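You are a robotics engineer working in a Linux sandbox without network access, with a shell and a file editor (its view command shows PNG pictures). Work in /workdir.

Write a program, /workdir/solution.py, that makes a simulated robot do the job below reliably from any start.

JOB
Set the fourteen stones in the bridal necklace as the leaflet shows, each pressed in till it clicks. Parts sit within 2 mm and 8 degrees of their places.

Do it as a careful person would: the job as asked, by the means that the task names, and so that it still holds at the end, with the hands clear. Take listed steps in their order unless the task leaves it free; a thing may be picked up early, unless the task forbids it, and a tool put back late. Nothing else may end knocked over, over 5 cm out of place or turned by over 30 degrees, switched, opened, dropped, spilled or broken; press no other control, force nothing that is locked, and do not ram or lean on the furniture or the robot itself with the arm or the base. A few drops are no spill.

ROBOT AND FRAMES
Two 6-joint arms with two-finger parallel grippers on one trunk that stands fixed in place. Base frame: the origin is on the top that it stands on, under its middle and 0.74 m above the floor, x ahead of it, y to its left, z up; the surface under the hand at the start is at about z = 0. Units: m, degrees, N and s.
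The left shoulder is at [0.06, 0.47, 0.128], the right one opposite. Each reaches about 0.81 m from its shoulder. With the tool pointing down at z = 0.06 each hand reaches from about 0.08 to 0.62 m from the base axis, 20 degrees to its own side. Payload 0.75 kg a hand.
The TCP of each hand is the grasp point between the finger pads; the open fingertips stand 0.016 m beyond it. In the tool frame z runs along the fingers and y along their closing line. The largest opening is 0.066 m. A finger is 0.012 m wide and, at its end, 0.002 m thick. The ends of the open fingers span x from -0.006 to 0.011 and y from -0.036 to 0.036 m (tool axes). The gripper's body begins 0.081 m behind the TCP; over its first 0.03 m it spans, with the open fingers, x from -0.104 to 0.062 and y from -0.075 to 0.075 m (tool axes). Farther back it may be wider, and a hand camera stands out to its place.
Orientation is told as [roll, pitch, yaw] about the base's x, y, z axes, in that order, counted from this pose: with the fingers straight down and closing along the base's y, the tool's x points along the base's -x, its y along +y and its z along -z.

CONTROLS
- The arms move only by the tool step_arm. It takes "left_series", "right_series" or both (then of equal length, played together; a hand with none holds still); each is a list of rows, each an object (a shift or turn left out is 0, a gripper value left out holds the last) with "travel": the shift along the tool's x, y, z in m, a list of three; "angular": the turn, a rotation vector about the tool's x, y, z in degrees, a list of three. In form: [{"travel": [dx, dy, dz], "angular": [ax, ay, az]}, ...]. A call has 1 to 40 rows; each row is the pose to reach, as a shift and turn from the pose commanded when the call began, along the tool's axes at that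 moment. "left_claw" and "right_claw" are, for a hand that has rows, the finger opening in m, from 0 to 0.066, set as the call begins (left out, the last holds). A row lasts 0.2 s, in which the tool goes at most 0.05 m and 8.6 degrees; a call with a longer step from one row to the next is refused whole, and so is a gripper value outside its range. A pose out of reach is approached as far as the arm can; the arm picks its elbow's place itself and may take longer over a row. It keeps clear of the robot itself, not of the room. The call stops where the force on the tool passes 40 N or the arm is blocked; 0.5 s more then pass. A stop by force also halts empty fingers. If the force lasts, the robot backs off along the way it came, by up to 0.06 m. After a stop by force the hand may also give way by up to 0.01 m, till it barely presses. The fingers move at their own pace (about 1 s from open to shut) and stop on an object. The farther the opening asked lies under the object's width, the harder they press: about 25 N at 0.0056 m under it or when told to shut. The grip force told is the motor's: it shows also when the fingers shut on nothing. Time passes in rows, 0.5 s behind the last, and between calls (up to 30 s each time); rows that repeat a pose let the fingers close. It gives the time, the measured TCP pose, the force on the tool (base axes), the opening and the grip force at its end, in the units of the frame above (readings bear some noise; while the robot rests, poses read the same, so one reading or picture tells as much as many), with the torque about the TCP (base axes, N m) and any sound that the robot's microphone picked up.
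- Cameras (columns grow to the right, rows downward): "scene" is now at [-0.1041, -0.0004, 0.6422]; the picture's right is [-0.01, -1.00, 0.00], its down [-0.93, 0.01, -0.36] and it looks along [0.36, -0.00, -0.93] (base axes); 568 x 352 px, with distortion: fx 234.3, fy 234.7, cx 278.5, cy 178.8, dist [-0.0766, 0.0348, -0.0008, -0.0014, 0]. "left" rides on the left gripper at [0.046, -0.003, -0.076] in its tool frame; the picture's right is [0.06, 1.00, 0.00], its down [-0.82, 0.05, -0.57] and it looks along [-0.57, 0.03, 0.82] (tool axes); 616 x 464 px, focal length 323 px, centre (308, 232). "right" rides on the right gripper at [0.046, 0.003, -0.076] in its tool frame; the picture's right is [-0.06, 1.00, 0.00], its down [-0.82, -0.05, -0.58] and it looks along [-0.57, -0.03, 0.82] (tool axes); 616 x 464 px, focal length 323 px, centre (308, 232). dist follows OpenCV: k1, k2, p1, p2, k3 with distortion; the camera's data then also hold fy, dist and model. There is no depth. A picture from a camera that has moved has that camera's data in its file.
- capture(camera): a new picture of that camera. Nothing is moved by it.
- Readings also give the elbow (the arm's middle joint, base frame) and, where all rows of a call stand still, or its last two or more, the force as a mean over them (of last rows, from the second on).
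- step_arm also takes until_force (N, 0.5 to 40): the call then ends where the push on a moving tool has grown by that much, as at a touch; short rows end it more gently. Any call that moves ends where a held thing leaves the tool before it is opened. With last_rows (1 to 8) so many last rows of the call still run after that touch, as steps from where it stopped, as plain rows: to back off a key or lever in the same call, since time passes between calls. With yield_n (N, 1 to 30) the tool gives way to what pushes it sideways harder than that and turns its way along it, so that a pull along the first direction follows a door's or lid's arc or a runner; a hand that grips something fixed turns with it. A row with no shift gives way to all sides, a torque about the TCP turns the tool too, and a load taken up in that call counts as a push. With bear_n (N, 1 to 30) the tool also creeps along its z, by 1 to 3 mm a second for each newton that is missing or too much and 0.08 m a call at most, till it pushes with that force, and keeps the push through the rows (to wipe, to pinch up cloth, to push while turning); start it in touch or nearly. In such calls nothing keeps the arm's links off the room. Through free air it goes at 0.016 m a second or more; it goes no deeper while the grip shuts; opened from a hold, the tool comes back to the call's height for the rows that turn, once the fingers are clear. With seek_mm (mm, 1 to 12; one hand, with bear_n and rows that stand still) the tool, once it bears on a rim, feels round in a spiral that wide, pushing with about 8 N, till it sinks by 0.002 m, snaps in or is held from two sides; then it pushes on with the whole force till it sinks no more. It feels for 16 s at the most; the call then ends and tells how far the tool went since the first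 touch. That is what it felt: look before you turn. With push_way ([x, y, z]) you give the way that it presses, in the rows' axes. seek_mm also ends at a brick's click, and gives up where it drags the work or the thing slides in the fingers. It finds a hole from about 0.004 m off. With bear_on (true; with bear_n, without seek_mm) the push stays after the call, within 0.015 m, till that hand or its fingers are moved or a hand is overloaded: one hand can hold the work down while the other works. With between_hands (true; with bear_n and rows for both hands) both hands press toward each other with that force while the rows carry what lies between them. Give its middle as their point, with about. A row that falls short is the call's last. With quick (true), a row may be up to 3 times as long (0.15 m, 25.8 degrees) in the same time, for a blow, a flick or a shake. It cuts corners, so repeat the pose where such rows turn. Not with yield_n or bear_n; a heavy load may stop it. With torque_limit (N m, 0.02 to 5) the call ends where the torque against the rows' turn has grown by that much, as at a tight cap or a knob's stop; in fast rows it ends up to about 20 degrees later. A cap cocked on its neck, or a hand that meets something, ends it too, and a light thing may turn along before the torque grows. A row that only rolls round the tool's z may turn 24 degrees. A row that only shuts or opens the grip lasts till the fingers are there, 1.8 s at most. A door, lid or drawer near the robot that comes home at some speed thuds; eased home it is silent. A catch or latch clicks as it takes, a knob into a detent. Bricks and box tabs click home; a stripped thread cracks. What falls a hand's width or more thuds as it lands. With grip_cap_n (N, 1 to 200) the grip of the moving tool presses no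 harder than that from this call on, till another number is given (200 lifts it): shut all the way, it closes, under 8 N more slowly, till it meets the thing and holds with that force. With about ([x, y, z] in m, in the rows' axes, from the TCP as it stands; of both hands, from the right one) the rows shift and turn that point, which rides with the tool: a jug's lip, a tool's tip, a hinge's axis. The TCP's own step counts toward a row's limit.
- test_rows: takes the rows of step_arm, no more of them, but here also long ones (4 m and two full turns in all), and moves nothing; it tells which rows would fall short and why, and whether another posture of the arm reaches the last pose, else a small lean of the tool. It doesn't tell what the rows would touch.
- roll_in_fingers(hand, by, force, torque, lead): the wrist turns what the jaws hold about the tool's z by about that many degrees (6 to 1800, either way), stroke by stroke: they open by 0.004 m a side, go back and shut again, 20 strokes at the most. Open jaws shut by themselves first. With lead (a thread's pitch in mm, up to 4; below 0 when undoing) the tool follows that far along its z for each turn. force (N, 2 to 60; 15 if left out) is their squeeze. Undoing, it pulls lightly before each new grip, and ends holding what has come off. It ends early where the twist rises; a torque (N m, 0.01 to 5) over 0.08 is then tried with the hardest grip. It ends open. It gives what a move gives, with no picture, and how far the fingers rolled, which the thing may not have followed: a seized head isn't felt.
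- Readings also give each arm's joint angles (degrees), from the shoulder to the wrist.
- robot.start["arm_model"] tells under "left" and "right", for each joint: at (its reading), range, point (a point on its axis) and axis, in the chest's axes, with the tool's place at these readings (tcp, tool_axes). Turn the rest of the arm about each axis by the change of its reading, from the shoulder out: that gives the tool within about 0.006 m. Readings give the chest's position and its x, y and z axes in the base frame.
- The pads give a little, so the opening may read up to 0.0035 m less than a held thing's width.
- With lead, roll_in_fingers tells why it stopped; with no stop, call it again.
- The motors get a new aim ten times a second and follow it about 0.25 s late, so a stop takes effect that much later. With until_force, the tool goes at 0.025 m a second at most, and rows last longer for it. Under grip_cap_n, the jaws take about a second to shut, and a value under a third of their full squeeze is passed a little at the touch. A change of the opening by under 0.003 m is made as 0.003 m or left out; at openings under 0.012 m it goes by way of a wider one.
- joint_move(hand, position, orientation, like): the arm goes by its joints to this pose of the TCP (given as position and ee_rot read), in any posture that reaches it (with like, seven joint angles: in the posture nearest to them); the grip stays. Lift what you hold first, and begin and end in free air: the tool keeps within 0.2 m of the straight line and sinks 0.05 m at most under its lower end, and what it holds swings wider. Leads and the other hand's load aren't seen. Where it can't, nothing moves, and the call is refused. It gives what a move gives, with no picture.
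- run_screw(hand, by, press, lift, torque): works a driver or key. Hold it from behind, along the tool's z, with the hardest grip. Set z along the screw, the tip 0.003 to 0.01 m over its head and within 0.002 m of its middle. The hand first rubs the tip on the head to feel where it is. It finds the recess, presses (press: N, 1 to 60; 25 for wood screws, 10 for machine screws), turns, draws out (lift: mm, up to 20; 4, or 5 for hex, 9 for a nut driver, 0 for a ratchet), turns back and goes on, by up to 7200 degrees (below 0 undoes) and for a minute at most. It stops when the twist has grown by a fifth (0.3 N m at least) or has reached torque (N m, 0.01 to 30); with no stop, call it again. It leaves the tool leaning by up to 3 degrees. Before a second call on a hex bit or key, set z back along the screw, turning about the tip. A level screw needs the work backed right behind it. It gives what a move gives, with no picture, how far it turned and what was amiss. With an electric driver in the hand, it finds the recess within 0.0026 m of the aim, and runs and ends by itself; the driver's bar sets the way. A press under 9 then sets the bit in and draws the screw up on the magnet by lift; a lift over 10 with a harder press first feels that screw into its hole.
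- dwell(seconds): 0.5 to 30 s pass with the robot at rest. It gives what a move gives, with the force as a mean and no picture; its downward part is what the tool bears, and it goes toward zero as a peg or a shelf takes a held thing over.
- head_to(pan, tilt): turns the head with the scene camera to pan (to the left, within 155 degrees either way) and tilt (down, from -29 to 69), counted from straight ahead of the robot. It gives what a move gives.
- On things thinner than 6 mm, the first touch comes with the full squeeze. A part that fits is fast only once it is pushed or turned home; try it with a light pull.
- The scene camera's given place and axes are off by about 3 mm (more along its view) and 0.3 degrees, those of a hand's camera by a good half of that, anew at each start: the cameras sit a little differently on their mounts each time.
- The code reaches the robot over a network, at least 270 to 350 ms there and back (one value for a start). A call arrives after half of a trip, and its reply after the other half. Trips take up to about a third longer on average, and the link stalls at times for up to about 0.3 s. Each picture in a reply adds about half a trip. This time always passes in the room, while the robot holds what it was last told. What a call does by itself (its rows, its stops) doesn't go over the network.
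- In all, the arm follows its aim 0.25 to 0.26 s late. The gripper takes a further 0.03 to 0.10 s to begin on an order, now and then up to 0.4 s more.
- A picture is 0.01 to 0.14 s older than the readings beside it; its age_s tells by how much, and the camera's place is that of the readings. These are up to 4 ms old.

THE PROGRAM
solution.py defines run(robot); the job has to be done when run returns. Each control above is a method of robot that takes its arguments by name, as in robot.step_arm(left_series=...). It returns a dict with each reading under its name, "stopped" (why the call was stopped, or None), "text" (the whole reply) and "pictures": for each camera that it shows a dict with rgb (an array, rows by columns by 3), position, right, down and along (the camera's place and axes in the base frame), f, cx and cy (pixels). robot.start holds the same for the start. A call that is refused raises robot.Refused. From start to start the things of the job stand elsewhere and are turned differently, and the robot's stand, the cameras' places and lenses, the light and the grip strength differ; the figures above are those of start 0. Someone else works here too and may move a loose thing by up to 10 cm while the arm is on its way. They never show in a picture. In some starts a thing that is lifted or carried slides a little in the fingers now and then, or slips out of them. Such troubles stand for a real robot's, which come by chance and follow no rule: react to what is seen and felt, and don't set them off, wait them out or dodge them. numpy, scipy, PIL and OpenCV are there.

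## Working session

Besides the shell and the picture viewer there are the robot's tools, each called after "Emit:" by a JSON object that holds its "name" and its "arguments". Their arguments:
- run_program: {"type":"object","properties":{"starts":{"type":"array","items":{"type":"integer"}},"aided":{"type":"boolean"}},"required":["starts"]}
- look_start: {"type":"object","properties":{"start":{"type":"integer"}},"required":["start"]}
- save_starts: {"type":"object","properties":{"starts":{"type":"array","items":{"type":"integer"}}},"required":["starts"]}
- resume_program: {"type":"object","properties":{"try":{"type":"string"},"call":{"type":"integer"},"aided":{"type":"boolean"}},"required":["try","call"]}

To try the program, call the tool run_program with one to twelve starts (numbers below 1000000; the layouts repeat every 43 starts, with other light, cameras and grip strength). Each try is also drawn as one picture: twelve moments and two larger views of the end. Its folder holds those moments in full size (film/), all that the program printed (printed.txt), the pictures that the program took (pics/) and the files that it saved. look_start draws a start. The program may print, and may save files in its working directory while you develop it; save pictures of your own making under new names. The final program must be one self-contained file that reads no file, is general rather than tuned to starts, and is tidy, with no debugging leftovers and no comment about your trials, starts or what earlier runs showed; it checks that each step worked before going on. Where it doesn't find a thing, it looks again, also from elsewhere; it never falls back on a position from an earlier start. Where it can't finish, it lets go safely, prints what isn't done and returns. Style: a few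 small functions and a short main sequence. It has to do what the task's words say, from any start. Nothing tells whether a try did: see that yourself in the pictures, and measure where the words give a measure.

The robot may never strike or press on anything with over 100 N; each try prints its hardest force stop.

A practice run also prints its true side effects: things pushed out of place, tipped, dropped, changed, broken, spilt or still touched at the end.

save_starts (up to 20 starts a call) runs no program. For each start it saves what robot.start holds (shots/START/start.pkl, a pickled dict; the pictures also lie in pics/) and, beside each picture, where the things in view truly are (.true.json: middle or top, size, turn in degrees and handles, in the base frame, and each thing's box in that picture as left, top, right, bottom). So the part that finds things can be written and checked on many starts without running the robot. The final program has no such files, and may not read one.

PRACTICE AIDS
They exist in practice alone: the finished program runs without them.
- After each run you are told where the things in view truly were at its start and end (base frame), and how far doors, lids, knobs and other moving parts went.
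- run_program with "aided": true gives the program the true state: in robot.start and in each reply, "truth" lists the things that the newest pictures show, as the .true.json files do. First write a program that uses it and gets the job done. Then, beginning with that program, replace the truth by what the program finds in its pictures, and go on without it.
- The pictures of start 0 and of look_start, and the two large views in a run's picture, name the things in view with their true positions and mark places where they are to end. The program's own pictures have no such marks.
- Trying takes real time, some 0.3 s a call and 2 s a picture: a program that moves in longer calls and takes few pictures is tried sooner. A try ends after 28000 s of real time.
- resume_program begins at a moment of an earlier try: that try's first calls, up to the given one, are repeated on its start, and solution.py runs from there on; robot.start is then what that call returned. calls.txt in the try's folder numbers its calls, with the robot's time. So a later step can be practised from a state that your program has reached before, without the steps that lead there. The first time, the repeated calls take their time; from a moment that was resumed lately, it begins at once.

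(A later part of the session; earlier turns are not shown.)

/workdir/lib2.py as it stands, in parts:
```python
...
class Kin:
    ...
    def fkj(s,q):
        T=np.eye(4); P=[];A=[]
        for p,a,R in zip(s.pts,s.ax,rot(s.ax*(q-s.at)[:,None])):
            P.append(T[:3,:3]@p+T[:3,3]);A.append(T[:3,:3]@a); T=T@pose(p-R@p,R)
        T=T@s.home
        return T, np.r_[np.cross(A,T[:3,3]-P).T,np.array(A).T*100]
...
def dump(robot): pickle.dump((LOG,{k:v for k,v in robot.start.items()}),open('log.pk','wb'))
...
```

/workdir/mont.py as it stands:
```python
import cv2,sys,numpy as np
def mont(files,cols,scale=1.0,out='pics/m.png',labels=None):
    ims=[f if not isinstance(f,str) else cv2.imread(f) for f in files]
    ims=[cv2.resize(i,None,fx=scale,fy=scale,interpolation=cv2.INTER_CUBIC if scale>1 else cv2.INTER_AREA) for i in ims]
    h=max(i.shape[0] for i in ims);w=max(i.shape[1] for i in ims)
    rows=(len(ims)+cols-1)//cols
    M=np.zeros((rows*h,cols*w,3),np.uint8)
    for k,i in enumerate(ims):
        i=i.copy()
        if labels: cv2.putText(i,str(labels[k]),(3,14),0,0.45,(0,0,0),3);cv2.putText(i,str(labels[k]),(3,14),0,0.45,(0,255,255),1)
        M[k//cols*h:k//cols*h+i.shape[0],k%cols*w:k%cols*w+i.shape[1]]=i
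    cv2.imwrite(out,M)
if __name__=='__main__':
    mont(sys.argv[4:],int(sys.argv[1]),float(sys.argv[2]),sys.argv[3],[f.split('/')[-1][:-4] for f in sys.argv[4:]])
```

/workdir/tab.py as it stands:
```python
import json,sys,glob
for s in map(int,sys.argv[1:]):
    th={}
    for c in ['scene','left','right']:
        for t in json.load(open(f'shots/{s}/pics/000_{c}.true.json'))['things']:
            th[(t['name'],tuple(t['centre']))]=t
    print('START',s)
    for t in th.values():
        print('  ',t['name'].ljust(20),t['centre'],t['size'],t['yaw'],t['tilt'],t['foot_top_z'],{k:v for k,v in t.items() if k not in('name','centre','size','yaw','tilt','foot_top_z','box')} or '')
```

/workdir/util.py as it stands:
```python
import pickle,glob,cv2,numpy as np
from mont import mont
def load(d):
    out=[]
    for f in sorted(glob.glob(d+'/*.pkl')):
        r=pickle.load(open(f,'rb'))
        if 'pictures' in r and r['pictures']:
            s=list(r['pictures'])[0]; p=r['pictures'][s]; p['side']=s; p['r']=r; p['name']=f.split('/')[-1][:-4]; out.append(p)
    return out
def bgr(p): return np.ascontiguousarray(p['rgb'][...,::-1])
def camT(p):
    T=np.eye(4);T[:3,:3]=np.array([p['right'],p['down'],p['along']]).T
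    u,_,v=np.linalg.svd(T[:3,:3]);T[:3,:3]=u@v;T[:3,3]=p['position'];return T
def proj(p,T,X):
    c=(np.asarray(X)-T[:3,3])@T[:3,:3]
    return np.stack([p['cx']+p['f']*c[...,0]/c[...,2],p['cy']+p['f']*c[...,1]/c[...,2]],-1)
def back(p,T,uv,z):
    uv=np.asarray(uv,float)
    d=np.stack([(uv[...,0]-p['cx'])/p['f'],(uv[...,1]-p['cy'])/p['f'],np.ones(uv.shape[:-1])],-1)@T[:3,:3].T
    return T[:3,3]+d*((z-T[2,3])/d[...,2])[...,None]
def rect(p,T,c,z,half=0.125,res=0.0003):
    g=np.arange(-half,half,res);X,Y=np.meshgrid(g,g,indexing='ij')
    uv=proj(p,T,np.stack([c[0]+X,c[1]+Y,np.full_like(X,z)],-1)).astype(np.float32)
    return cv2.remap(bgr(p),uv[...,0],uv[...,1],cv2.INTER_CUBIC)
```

View /workdir/pics/m.png

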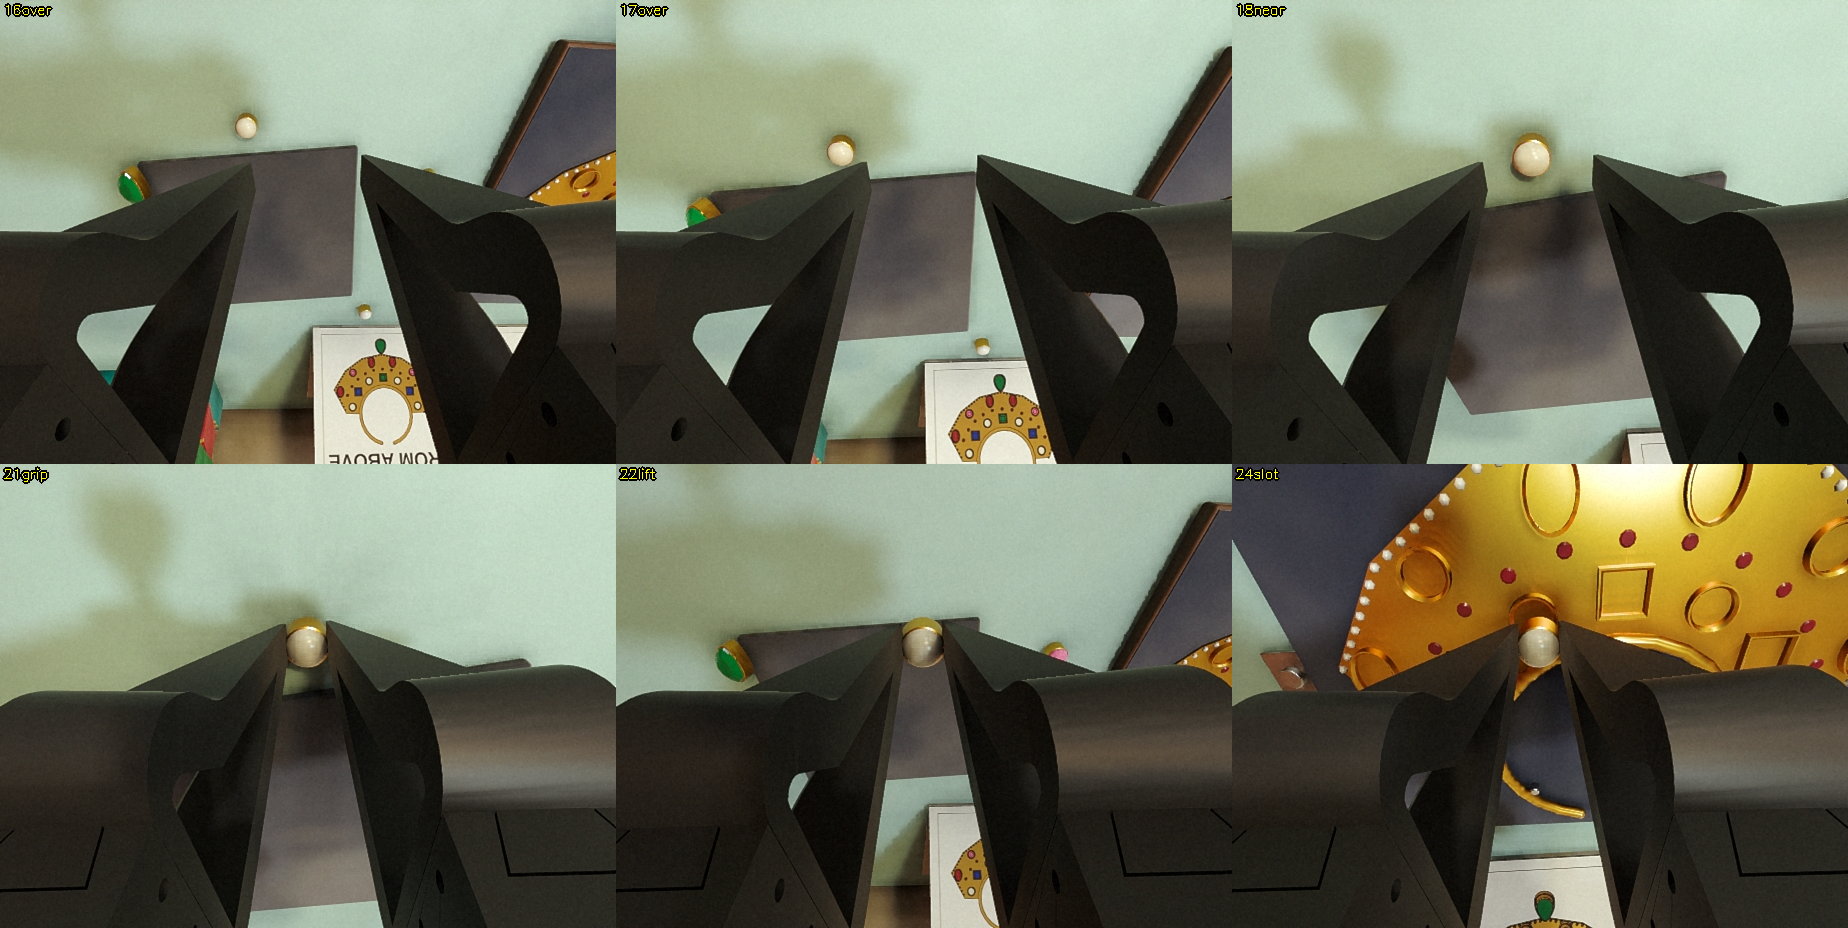

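View /workdir/pics/m2.png

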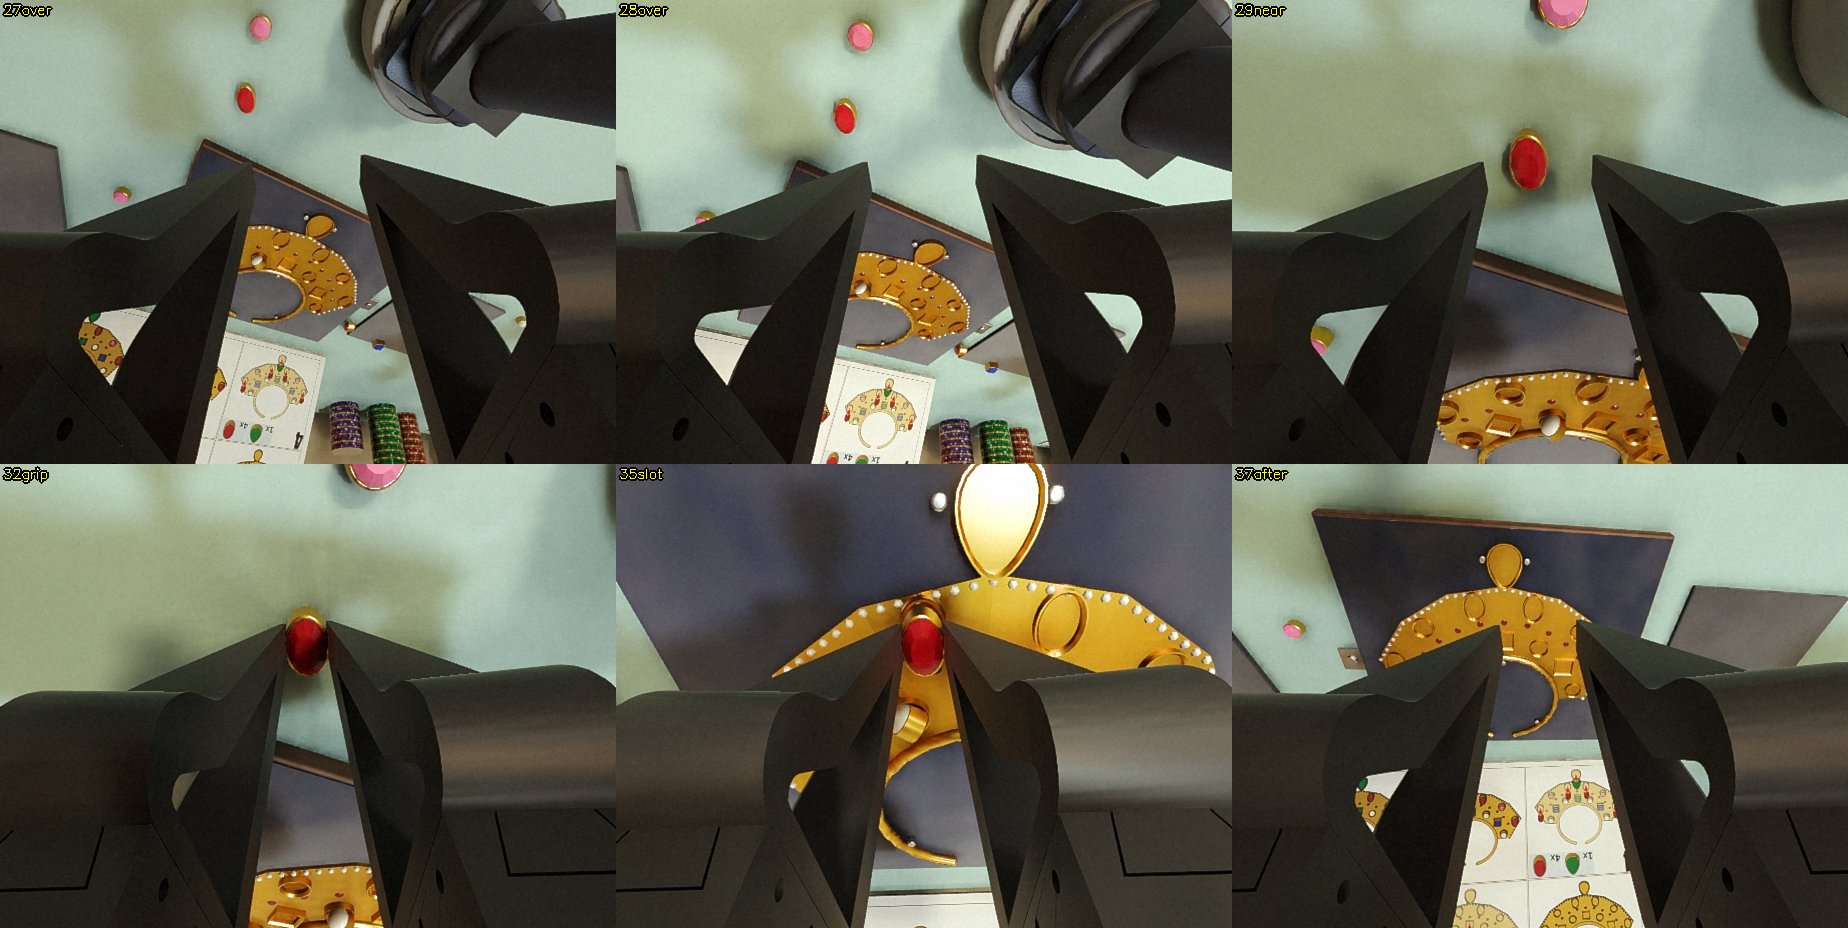

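View /workdir/start0/pics/000_scene.png

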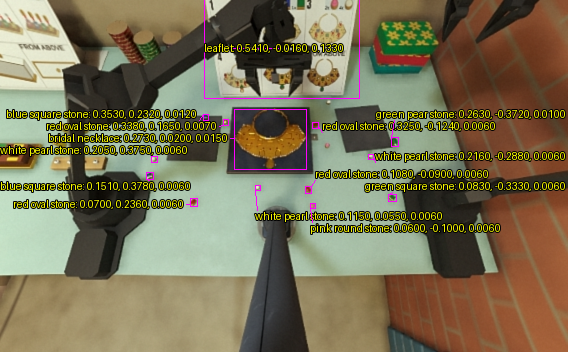

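```bash
cd /workdir; python3 -c "
import pickle
from util import *
LOG,start=pickle.load(open('runs/009_start0/log.pk','rb'))
I=[18,19,20,21,22,23,24,25,29,30,31,32,33,34,35,36]
mont([bgr(LOG[i]['pic'])[115:235,245:365] for i in I],4,3.8,'pics/m.png',[str(i)+LOG[i]['tag'] for i in I])
for i in I:
    print(i,LOG[i]['tag'],LOG[i]['tool'][:3,3],[ (t['name'],t['centre'],t['yaw'],t['tilt']) for t in LOG[i]['truth'] if 'stone' in t['name'] and np.linalg.norm(np.array(t['centre'])*1000-LOG[i]['tool'][:3,3])<45])
"
```

```text
18 near [ 218.2578715  -285.89668306   42.04391376] [('white pearl stone', [0.216, -0.288, 0.006], 180.0, 0)]
19 touch [ 220.79822151 -286.54010201   17.15379179] [('white pearl stone', [0.216, -0.288, 0.006], 180.0, 0)]
20 pre [ 218.45449309 -288.65585322   21.88878938] [('white pearl stone', [0.216, -0.288, 0.006], 180.0, 0)]
21 grip [ 218.49095528 -288.34685816   22.23948273] [('white pearl stone', [0.216, -0.288, 0.006], 179.0, 0)]
22 lift [ 188.68149113 -256.47836843  115.01815164] [('white pearl stone', [0.188, -0.256, 0.099], -174.0, 7)]
23 slot [198.72224004  26.91098554 105.12625592] [('white pearl stone', [0.199, 0.028, 0.087], -174.0, 7)]
24 slot [260.09047774  -9.66714149  51.04035918] [('white pearl stone', [0.259, -0.009, 0.034], 179.0, 1)]
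25 down [259.92499685  -9.38799484  40.36462335] [('white pearl stone', [0.259, -0.009, 0.024], 180.0, 2)]
29 near [107.72603599 -87.95938312  39.69705242] [('red oval stone', [0.108, -0.09, 0.006], -63.0, 0)]
30 touch [114.2942059  -90.86428665  17.34746555] [('red oval stone', [0.108, -0.09, 0.006], -63.0, 0)]
31 pre [113.32143025 -96.3808521   21.56053359] [('red oval stone', [0.108, -0.09, 0.006], -63.0, 0)]
32 grip [112.43767889 -96.37139723  22.08950674] [('red oval stone', [0.11, -0.095, 0.006], -62.0, 0)]
33 lift [ 56.9877233  -72.00126774 146.54965495] [('red oval stone', [0.058, -0.07, 0.132], -54.0, 8)]
34 slot [154.49556939  32.98793173 148.13199884] [('red oval stone', [0.155, 0.035, 0.132], -80.0, 9)]
35 slot [218.91962599  -3.50335304  46.91838931] [('red oval stone', [0.217, -0.003, 0.031], -88.0, 0)]
36 down [220.76182543  -3.8021728   37.62019157] [('white pearl stone', [0.257, -0.012, 0.021], 144.0, 90), ('red oval stone', [0.219, -0.003, 0.021], -88.0, 1)]
```

View /workdir/pics/m.png

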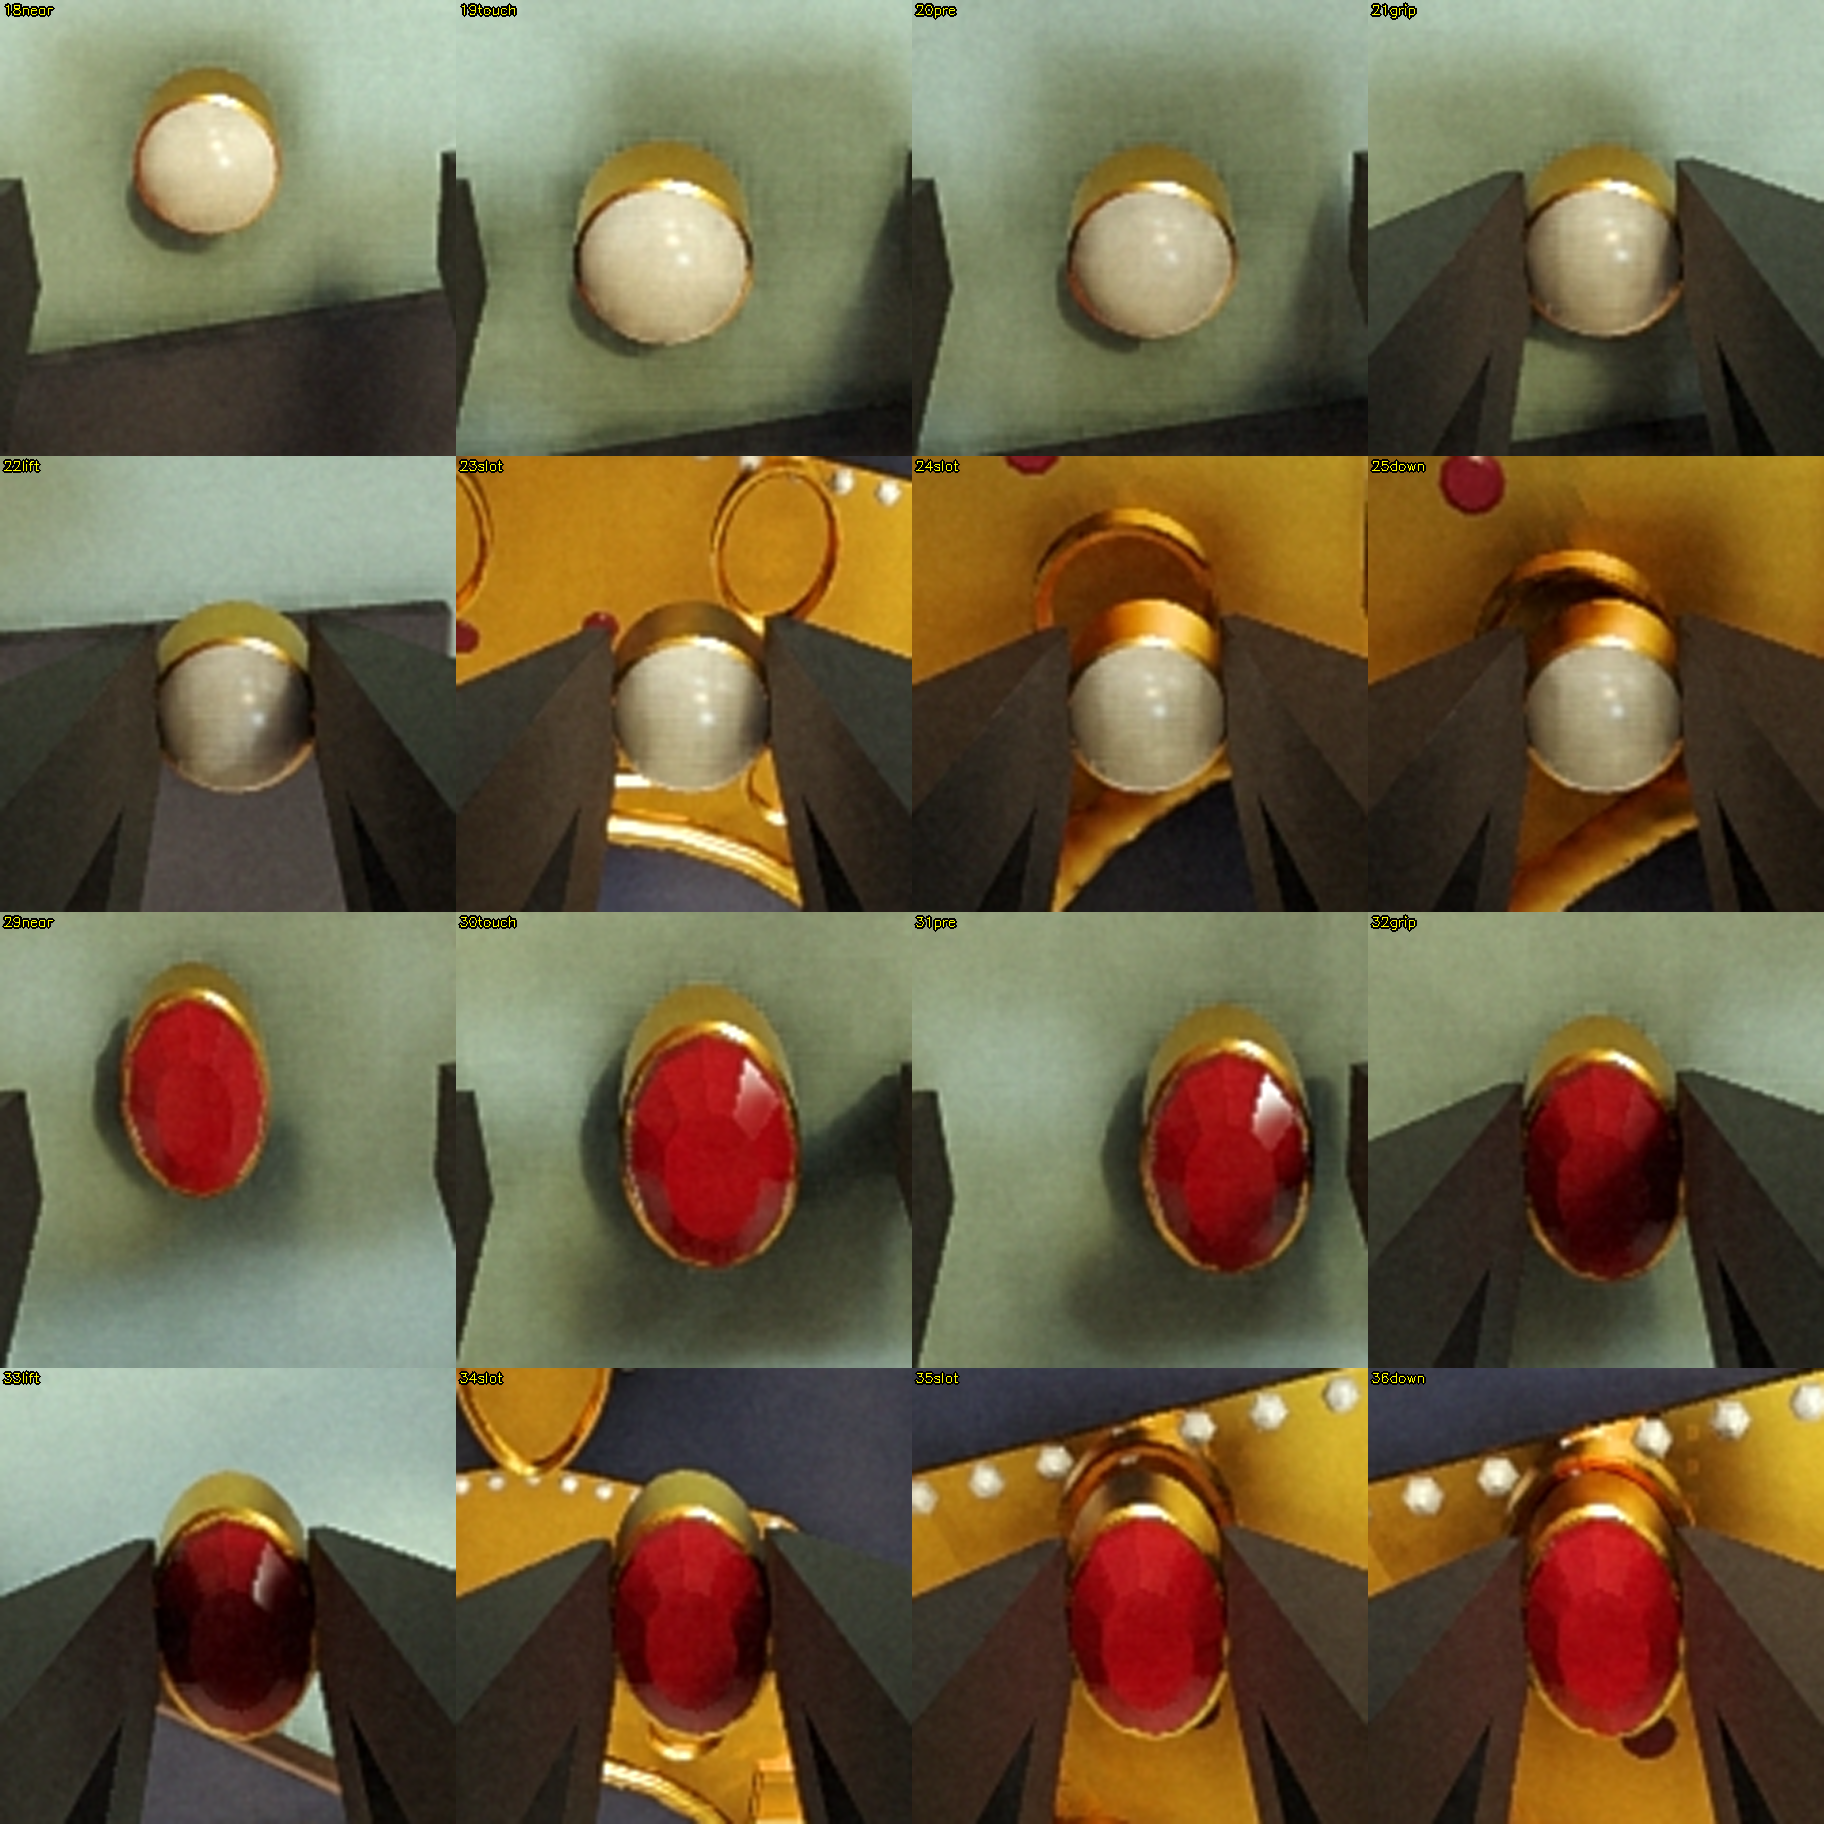

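```bash
cd /workdir; cat > an4.py <<'E'
import json,numpy as np,cv2
im=np.full((900,1500,3),255,np.uint8)
P=lambda x,y:(int(750-y*1100),int(780-x*1100))
allt={}
for s in range(43):
    th={}
    for c in ['scene','left','right']:
        for t in json.load(open(f'shots/{s}/pics/000_{c}.true.json'))['things']:
            th[(t['name'],tuple(t['centre']))]=t
    allt[s]=list(th.values())
    for t in th.values():
        x,y,z=t['centre']
        if 'stone' in t['name']:
            col=(0,160,0) if t['tilt']<5 else (255,0,0) if t['tilt']<60 else (0,0,255)
            cv2.circle(im,P(x,y),4,col,-1)
            d=min(np.hypot(x-.06,y-.47),np.hypot(x-.06,y+.47))
            if d<.19 or np.hypot(x,y)<.11 or x>.46: cv2.putText(im,str(s),P(x,y),0,.4,(0,0,0),1)
        elif 'leaflet' in t['name']:
            cv2.drawMarker(im,P(x,y),(0,0,0),0,8)
        elif 'necklace' not in t['name']:
            cv2.drawMarker(im,P(x,y),(200,0,200),1,8)
for y in(.47,-.47):
    cv2.circle(im,P(.06,y),50,(0,0,0),1);cv2.circle(im,P(.06,y),int(.62*1100),(200,200,200),1)
cv2.circle(im,P(0,0),50,(0,0,0),1)
cv2.imwrite('pics/m.png',im)
import pickle;pickle.dump(allt,open('allt.pk','wb'))
for s in range(43):
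    print(s,len([t for t in allt[s] if 'stone' in t['name']]),[(t['name'][:-6],[int(v*1000) for v in t['centre']],t['tilt']) for t in allt[s] if 'stone' in t['name'] and t['tilt']>4])
E
python3 an4.py; python3 tab.py 0 | grep -v stone
```

```text
0 14 [('red oval', [338, 165, 7], 90), ('green pear', [263, -372, 10], 21)]
1 14 []
2 14 [('white pearl', [240, 162, 7], 90), ('red oval', [232, 206, 10], 30), ('green pear', [335, -180, 11], 23)]
3 14 []
4 14 []
5 14 []
6 14 [('red oval', [135, -354, 10], 25)]
7 14 []
8 13 [('red oval', [422, 211, 7], 90)]
9 14 [('green square', [297, -236, 7], 90)]
10 12 []
11 13 [('green square', [390, -228, 7], 90), ('red oval', [340, -169, 12], 33), ('green pear', [203, -296, 10], 18)]
12 14 []
13 14 []
14 14 [('pink round', [366, -193, 7], 129)]
15 13 [('pink round', [197, -253, 7], 90)]
16 14 []
17 11 []
18 14 [('white pearl', [204, -294, 9], 35)]
19 14 [('blue square', [316, 147, 9], 29), ('white pearl', [237, 312, 7], 90)]
20 14 []
21 14 [('green square', [145, -281, 7], 90), ('red oval', [331, -172, 10], 29), ('red oval', [330, 240, 11], 36)]
22 13 [('pink round', [387, -174, 7], 90), ('red oval', [335, -151, 10], 26), ('red oval', [151, 370, 9], 32)]
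23 14 [('blue square', [341, 243, 7], 90)]
24 14 [('blue square', [389, 352, 7], 90), ('green pear', [157, -288, 11], 33)]
25 10 [('green pear', [380, -358, 10], 26)]
26 12 [('red oval', [314, -212, 10], 27)]
27 14 [('white pearl', [302, -172, 8], 15), ('red oval', [265, 108, 8], 15)]
28 13 [('white pearl', [373, 289, 7], 90)]
29 14 []
30 13 [('green square', [183, -400, 7], 90)]
31 14 [('white pearl', [382, -153, 7], 129), ('red oval', [314, -126, 8], 12), ('red oval', [381, 262, 7], 90)]
32 14 [('white pearl', [353, -356, 7], 90), ('red oval', [263, -183, 7], 130), ('green pear', [330, -185, 11], 13)]
33 14 []
34 13 [('red oval', [353, 83, 7], 90)]
35 13 []
36 13 []
37 14 [('white pearl', [359, -303, 7], 90), ('white pearl', [83, 132, 7], 129)]
38 14 []
39 14 []
40 14 [('green square', [318, -377, 7], 90), ('white pearl', [313, 309, 7], 90)]
41 14 [('red oval', [347, 355, 9], 24)]
42 14 [('red oval', [306, 359, 7], 90)]
START 0
   bridal necklace      [0.273, 0.02, 0.015] [0.223, 0.212, 0.006] -90.0 0 [0.012, 0.018] 
   leaflet              [0.541, -0.016, 0.133] [0.42, 0.193, 0.265] -89.0 0 [0.0, 0.265] 
```

View /workdir/pics/m.png

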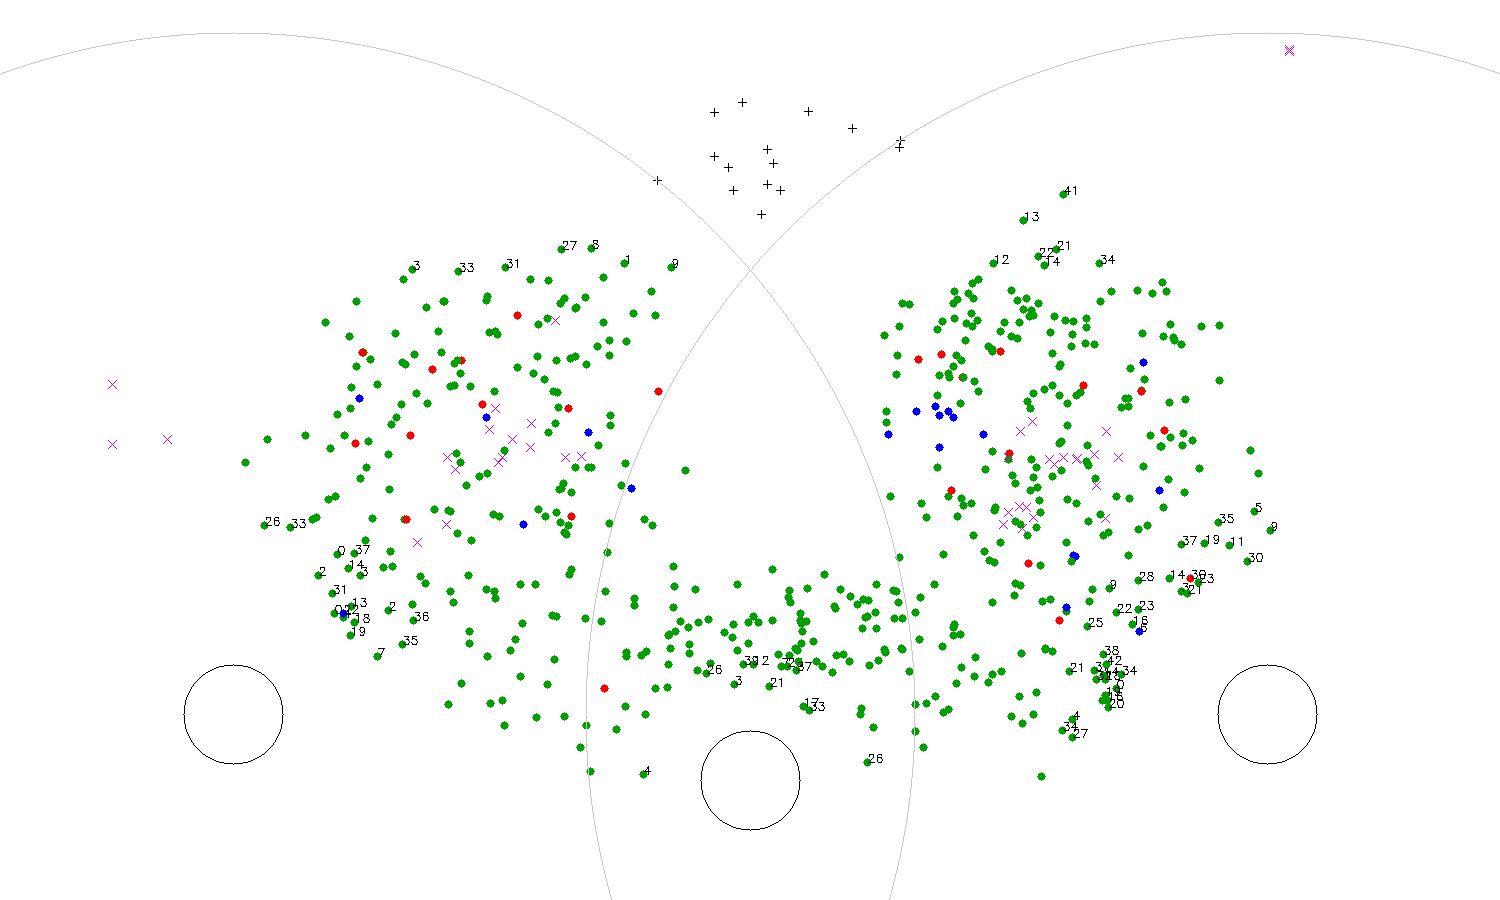

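```bash
cd /workdir; cat > an5.py <<'E'
from lib2 import *
LOG,start=pickle.load(open('runs/007_start0/log.pk','rb'))
print(len(LOG),LOG[0].keys())
K=Kin(start,LOG[0].get('side','right'))
E=[];TAU=[]
for l in LOG:
    r=l['r'];s=l.get('side','right')
    T,J=K.fkj(l['q']);J=J.copy();J[3:]/=100;J[:3]/=1000
    w=np.r_[r.get(s+'_mean force',r[s+'_ft_force']),r[s+'_wrist_torque']]
    E.append(np.degrees(l['qc']-l['q']));TAU.append(J.T@w)
E=np.array(E);TAU=np.array(TAU)
for j in range(6):
    c=np.polyfit(E[:,j],TAU[:,j],1);print(j,c,np.corrcoef(E[:,j],TAU[:,j])[0,1],np.std(TAU[:,j]-np.polyval(c,E[:,j])),E[:,j].std())
for e,t in list(zip(E,TAU))[:40]: print(e,t)
E
python3 an5.py; ls runs/008_start0
```

```text
197 dict_keys(['tag', 'qc', 'q', 'qr', 'w', 'tau', 'T', 'r', 'side'])
0 [-0.12  0.1 ] -0.03779838226493267 0.5223158428447336 0.16498478755065016
1 [-0.16 -0.13] -0.29022523513590076 0.32021990467253986 0.6061842784636878
2 [-0.89 -0.14] -0.42215330855179434 0.5158112211046596 0.2706533125074418
3 [ 0.14 -0.03] 0.23057221310038387 0.19003352417518815 0.3135584679389999
4 [ 0.23 -0.01] 0.19541150246360678 0.35411472413520273 0.3043066009627559
5 [ 0.02 -0.  ] 0.08478202626389036 0.038196454341065784 0.19941002543522046
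[ 0.79  0.01 -0.14 -0.94  0.31  0.78] [ 0.11 -0.11 -1.06  0.05 -0.55 -0.01]
[ 0.06 -0.59  0.35  0.62 -0.6   0.42] [ 0.81 -0.06 -0.34  0.39 -0.28  0.05]
[ 0.1  -0.19  0.36  0.71 -0.03  0.35] [-0.3  -0.71 -0.39 -0.03  0.    0.06]
[ 0.35 -0.29  0.46  0.74 -0.14 -0.11] [-0.35 -0.68 -0.32 -0.1   0.02  0.03]
[ 0.27 -0.47  0.44  0.84 -0.21 -0.12] [ 0.08 -0.45 -0.36  0.02 -0.07  0.04]
[ 0.41 -0.44  0.05  0.65  0.08 -0.13] [-0.55 -0.54 -0.07 -0.15  0.2   0.02]
[ 0.24 -0.41 -0.06  0.75  0.19 -0.13] [ 0.08 -0.31 -0.2  -0.01 -0.03 -0.07]
[-0.25 -0.5   0.1   0.78  0.03 -0.13] [ 0.16 -0.31 -0.08  0.06  0.07 -0.03]
[-0.19 -0.42  0.    0.65  0.11 -0.13] [ 0.02 -0.44 -0.2   0.03  0.04 -0.02]
[-0.35 -0.43 -0.05  0.75  0.2  -0.12] [-0.44 -0.55 -0.08 -0.13  0.16 -0.05]
[-0.39 -0.52  0.08  0.75  0.17 -0.16] [-0.26 -0.09  0.09 -0.04  0.15  0.07]
[-0.33 -0.39 -0.05  0.85  0.2  -0.12] [ 0.36 -0.18 -0.19  0.09 -0.08 -0.02]
[-0.11 -0.45  0.02  0.62 -0.11 -0.15] [ 0.89 -0.05 -0.5   0.37 -0.38  0.01]
[-0.34 -0.58  0.22  0.72 -0.45 -0.1 ] [ 1.62 -0.22 -0.85  0.61 -0.65 -0.03]
[-0.24 -0.56  0.12  0.75 -0.16 -0.1 ] [ 0.43 -0.32 -0.33  0.19 -0.16  0.03]
[ 0.25 -0.52  0.05  0.72 -0.35 -0.12] [ 0.97 -0.11 -0.61  0.33 -0.43  0.02]
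[ 0.36 -0.49  0.01  0.69 -0.23 -0.1 ] [ 1.07 -0.27 -0.76  0.34 -0.51 -0.04]
[ 0.32 -0.58  0.1   0.79 -0.21 -0.16] [ 0.51 -0.13 -0.44  0.2  -0.35 -0.02]
[ 0.24 -0.51 -0.01  0.79 -0.16 -0.14] [ 0.68 -0.16 -0.54  0.28 -0.35  0.02]
[ 0.24 -0.16 -0.01  0.78  0.18 -0.13] [ 0.07 -0.58 -0.47  0.05 -0.14  0.  ]
[ 0.25 -0.26  0.01  0.66  0.06 -0.2 ] [ 0.78 -0.36 -0.7   0.3  -0.43  0.05]
[ 0.25 -0.21  0.14  0.83 -0.22 -0.23] [ 0.58 -0.4  -0.61  0.27 -0.31  0.06]
[ 0.26 -0.41  0.02  0.77 -0.29 -0.21] [ 1.26 -0.34 -0.9   0.46 -0.62 -0.05]
[ 0.23 -0.79  0.22  0.8  -0.58 -0.25] [ 1.59 -0.02 -0.81  0.58 -0.7  -0.04]
[ 0.25 -1.16  0.22  0.67 -0.52 -0.2 ] [ 0.26  0.19 -0.03  0.09 -0.14 -0.03]
[ 0.24 -1.6   0.19  0.74  0.02 -0.13] [-1.47  0.41  1.02 -0.53  0.67 -0.04]
[ 0.25 -1.93  0.12  0.68 -0.39 -0.1 ] [-0.16  0.89  0.65 -0.1   0.16 -0.04]
[ 0.25 -1.99  0.09  0.74 -0.24 -0.11] [-0.92  0.73  0.85 -0.29  0.33  0.04]
[ 0.24 -1.96  0.06  0.73 -0.3  -0.13] [-0.9   0.86  0.9  -0.34  0.36  0.03]
[ 0.24 -1.83  0.09  0.72 -0.2  -0.13] [-1.28  0.69  1.11 -0.46  0.59  0.01]
[ 0.23 -1.8   0.18  0.71 -0.06 -0.12] [-1.27  0.72  1.04 -0.45  0.52  0.01]
[ 0.22 -1.48  0.27  0.65 -0.23 -0.22] [-0.77  0.47  0.67 -0.32  0.35  0.01]
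[ 0.23 -1.07  0.16  0.65 -0.15 -0.12] [-0.69  0.24  0.53 -0.31  0.35 -0.02]
[ 0.23 -0.72  0.17  0.65 -0.46 -0.11] [ 0.47 -0.03 -0.21  0.17 -0.14 -0.  ]
[ 0.24 -0.32  0.12  0.65 -0.1  -0.1 ] [ 0.11 -0.43 -0.29  0.11 -0.04  0.03]
[ 0.27 -0.32  0.3   0.81 -0.08 -0.21] [-0.23 -0.35 -0.14 -0.06  0.07  0.05]
[ 0.26 -0.32  0.33  0.72 -0.08 -0.2 ] [-0.31 -0.54 -0.04 -0.14  0.19 -0.03]
[ 0.28 -0.26  0.21  0.63  0.02 -0.17] [-0.23 -0.56 -0.16 -0.12  0.09 -0.02]
[ 0.24 -0.35  0.42  0.63 -0.05 -0.21] [-0.09 -0.29 -0.12 -0.11  0.06 -0.05]
[ 0.24 -0.48  0.05  0.64 -0.24 -0.2 ] [ 0.88 -0.36 -0.77  0.35 -0.5  -0.05]
calls.txt
film
film.png
log.pk
pics
printed.txt
solution.py
```

```bash
cd /workdir; sed -n 1,75p runs/009_start0/printed.txt | cut -c1-600; sed -n 14,40p runs/009_start0/calls.txt | cut -c1-250; ls runs/009_start0/film; python3 -c "
import pickle
LOG,start=pickle.load(open('runs/009_start0/log.pk','rb'))
print(start['arm_model']['right'])"
```

```text
cal 241 [ 2.28 -1.6  -2.76 -1.82 -1.6   2.39]
    [ 0.9  -0.31 -0.15 -1.52 -0.52  3.52  0.16  0.12 -0.  ] 1.7608620104133985
cal 193 [-0.07 -0.66 -1.41  0.23  0.06 -0.11]
    [ 1.02 -0.32  0.09 -1.44 -0.72  3.55 -0.37 -0.2  -1.61] 1.7742296636101738
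cal 200 [-0.6  -0.54 -0.54 -0.09  0.06 -0.1 ]
    [ 0.96 -0.36  0.16 -1.46 -0.78  3.44  0.25 -0.01 -1.62] 1.7219640714760696
cal 144 [-0.43  0.01 -0.36  0.01  0.19 -0.03]
    [ 0.95 -0.28  0.05 -1.45 -0.72  3.41  0.4  -0.11 -1.84] 1.703442518460241
cal 198 [-0.02 -0.42 -0.42 -0.09 -0.04 -0.01]
    [ 0.97 -0.23  0.   -1.47 -0.7   3.42  0.53 -0.17 -2.1 ] 1.7120362552355595
servo 7 [13.03 -8.81 19.14]
30 [  75.46 -307.71   21.04] [0.5 0.3 0.9] None
24 [  75.38 -307.81   20.82] [-0.9 -0.5  0.8] None
20 [  75.38 -307.81   20.82] [ 0.2 -0.4  1.9] None
16 [  75.38 -307.81   20.82] [0.  1.1 0.7] None
12 [  75.38 -307.81   20.82] [-0.3 -0.1  0.5] None
8 [  75.38 -307.81   20.82] [-0.9  0.1  1.3] None
4 [  75.38 -307.81   20.82] [-0.2  0.   1. ] None
0 [  75.38 -307.81   20.82] [0.5 0.2 0.7] None
-4 [  75.38 -307.81   20.82] [0.5 0.  1.7] None
-2.5 [  75.31 -307.91   20.74] [-0.4 -1.6  0.3]
-1.0 [  74.64 -307.87   20.61] [0.9 0.3 0.3]
0.5 [  73.93 -308.35   20.57] [ 0.6  0.1 -0.5]
2.0 [  73.99 -309.17   20.59] [-0.1  1.6 -1.2]
3.5 [  73.54 -310.18   20.62] [ 0.3  0.  -1.5]
5.0 [  73.59 -310.2    21.  ] [ 0.8  0.8 -2. ]
6.5 [  73.1  -311.18   21.44] [ 0.2  0.  -3.4]
8.0 [  72.35 -311.     22.03] [ 0.8 -0.7 -2.2]
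9.5 [  71.44 -311.07   22.67] [-0.3  1.1 -2.2]
11.0 [  70.83 -310.95   22.73] [ 0.8  0.4 -3.6]
12.5 [  70.82 -310.85   22.94] [ 0.6  1.2 -4.3]
14.0 [  70.83 -310.66   23.18] [ 1.4  1.3 -3.5]
15.5 [  70.9  -310.45   24.13] [ 2.3  2.2 -3. ]
time: 82.3
left_position: [0.2691, 0.3502, 0.1986]
left_ee_rot: [-0.6, 0.0, 0.0]
left_ft_force: [-0.3, -0.5, -0.2]
left_mean force: [-0.12, -0.18, 0.24]
left_wrist_torque: [0.09, 0.04, 0.0]
left_opening: 0.066
left_finger_force: 0.1
left_joint angles: [29.3, -22.3, 0.0, 118.0, 0.6, 84.0, 29.2]
left_elbow: [0.0091, 0.4988, 0.4279]
right_position: [0.0704, -0.3145, 0.023]
right_ee_rot: [-5.2, -3.6, 55.0]
right_ft_force: [3.3, 3.8, -5.2]
right_mean force: [2.5, 3.4, -4.87]
right_wrist_torque: [0.02, 0.05, 0.02]
right_opening: 0.0
right_finger_force: 19.9
right_joint angles: [94.3, -23.0, 0.0, 156.3, -8.5, 47.5, 45.3]
right_elbow: [0.0649, -0.5321, 0.4269]
right joints allow a turn about the tool's z of: [130.0, -220.0]
the right upper arm leant on something, up to 16 N
chest position: [0.0001, -0.0, 0.1281]
chest axes: [[1.0, 0.0, 0.0001], [0.0, 1.0, -0.0001], [-0.0001, 0.0001, 1.0]]
head pan, tilt: [-0.4, 68.8]
hardest press of base, trunk or arm so far: 44 N
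stops so far: 1
zg 3.2856747436981095
servo 7 [ 0.61 -0.45  1.42]
track 110 [ 0.82 -0.4  -0.83 -0.19 -0.21  0.33]
42 [ 4.27  0.5  45.33] [ 0.5 -0.2  1.6] 0.0 [] None
38 [ 5.63  1.89 43.36] [-0.9  0.1  1.7] 0.0 [] None
34 [ 5.65  2.1  39.45] [-0.3  1.2  0.6] 0.0 [] None
30 [ 5.73  2.49 35.47] [0.3 0.9 1.6] 0.0 [] None
26 [ 5.53  2.59 32.15] [-1.1  1.1  1. ] 0.0 [] None
[]
22 [ 5.55  4.16 31.76] [-0.9  1.1 11. ] 0.0 [] None
18 [ 5.56  4.19 31.8 ] [-1.8  0.5 13.7] 0.0 [] None
10 [ 5.56  4.38 31.78] [-4.5 -6.6 20.4] 0.0 [] None
0 [ 5.55  4.32 31.79] [ -6.  -13.3  29.6] 0.0 [] None
-10 [ 5.44  5.31 31.79] [1.3 0.7 4.5] 0.0 [] stopped in row 1 (right hand): the force on the tool passed its limit at 40 N (the readings are from after the stop); the commanded pose is now the measured one
time: 116.9
left_position: [0.2691, 0.3502, 0.1986]
14 37.4 s step_arm
15 37.8 s capture
16 39.5 s step_arm
17 41.6 s step_arm
18 43.0 s step_arm
19 44.7 s step_arm
20 46.6 s step_arm
21 47.9 s step_arm
22 49.2 s step_arm
23 50.6 s step_arm
24 52.1 s step_arm
25 52.5 s capture
26 54.5 s step_arm
27 55.6 s step_arm
28 56.8 s step_arm
29 57.9 s step_arm
30 59.0 s step_arm
31 60.2 s step_arm
32 61.3 s step_arm
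33 62.5 s step_arm
34 63.6 s step_arm
35 64.0 s capture
36 65.3 s step_arm
37 66.5 s step_arm
38 67.6 s step_arm
39 68.7 s step_arm
40 69.9 s step_arm
00_0s.png
01_22s.png
02_49s.png
03_65s.png
04_82s.png
05_101s.png
06_129s.png
07_153s.png
08_181s.png
09_213s.png
10_266s.png
11_306s.png
{'at': [20.26, -11.19, 0.0, 81.93, 0.05, 110.24, 20.34], 'range': [[-175.0, 175.0], [-104.0, 70.0], [0.0, 0.0], [2.0, 178.0], [-175.0, 175.0], [-105.0, 126.0], [-175.0, 175.0]], 'point': [[0.06, -0.47, -0.048], [0.06, -0.47, 0.0], [0.06, -0.47, 0.0], [0.0602, -0.4699, 0.3059], [0.2374, -0.4045, 0.3718], [0.3259, -0.3719, 0.4048], [0.3242, -0.3724, 0.3001]], 'axis': [[0.0, 0.0, 1.0], [-0.3462, 0.9381, 0.0], [0.0, 0.0, 0.0], [-0.3462, 0.9381, 0.0], [0.8857, 0.3269, 0.3297], [-0.3465, 0.9381, 0.0008], [-0.0165, -0.0053, -0.9999]], 'slides': [False, False, False, False, False, False, False], 'tcp': [0.3227, -0.3729, 0.2051], 'tool_axes': [[-0.9999, 0.002, 0.0157], [0.0019, 1.0, -0.0053], [-0.0157, -0.0053, -0.9999]]}
```

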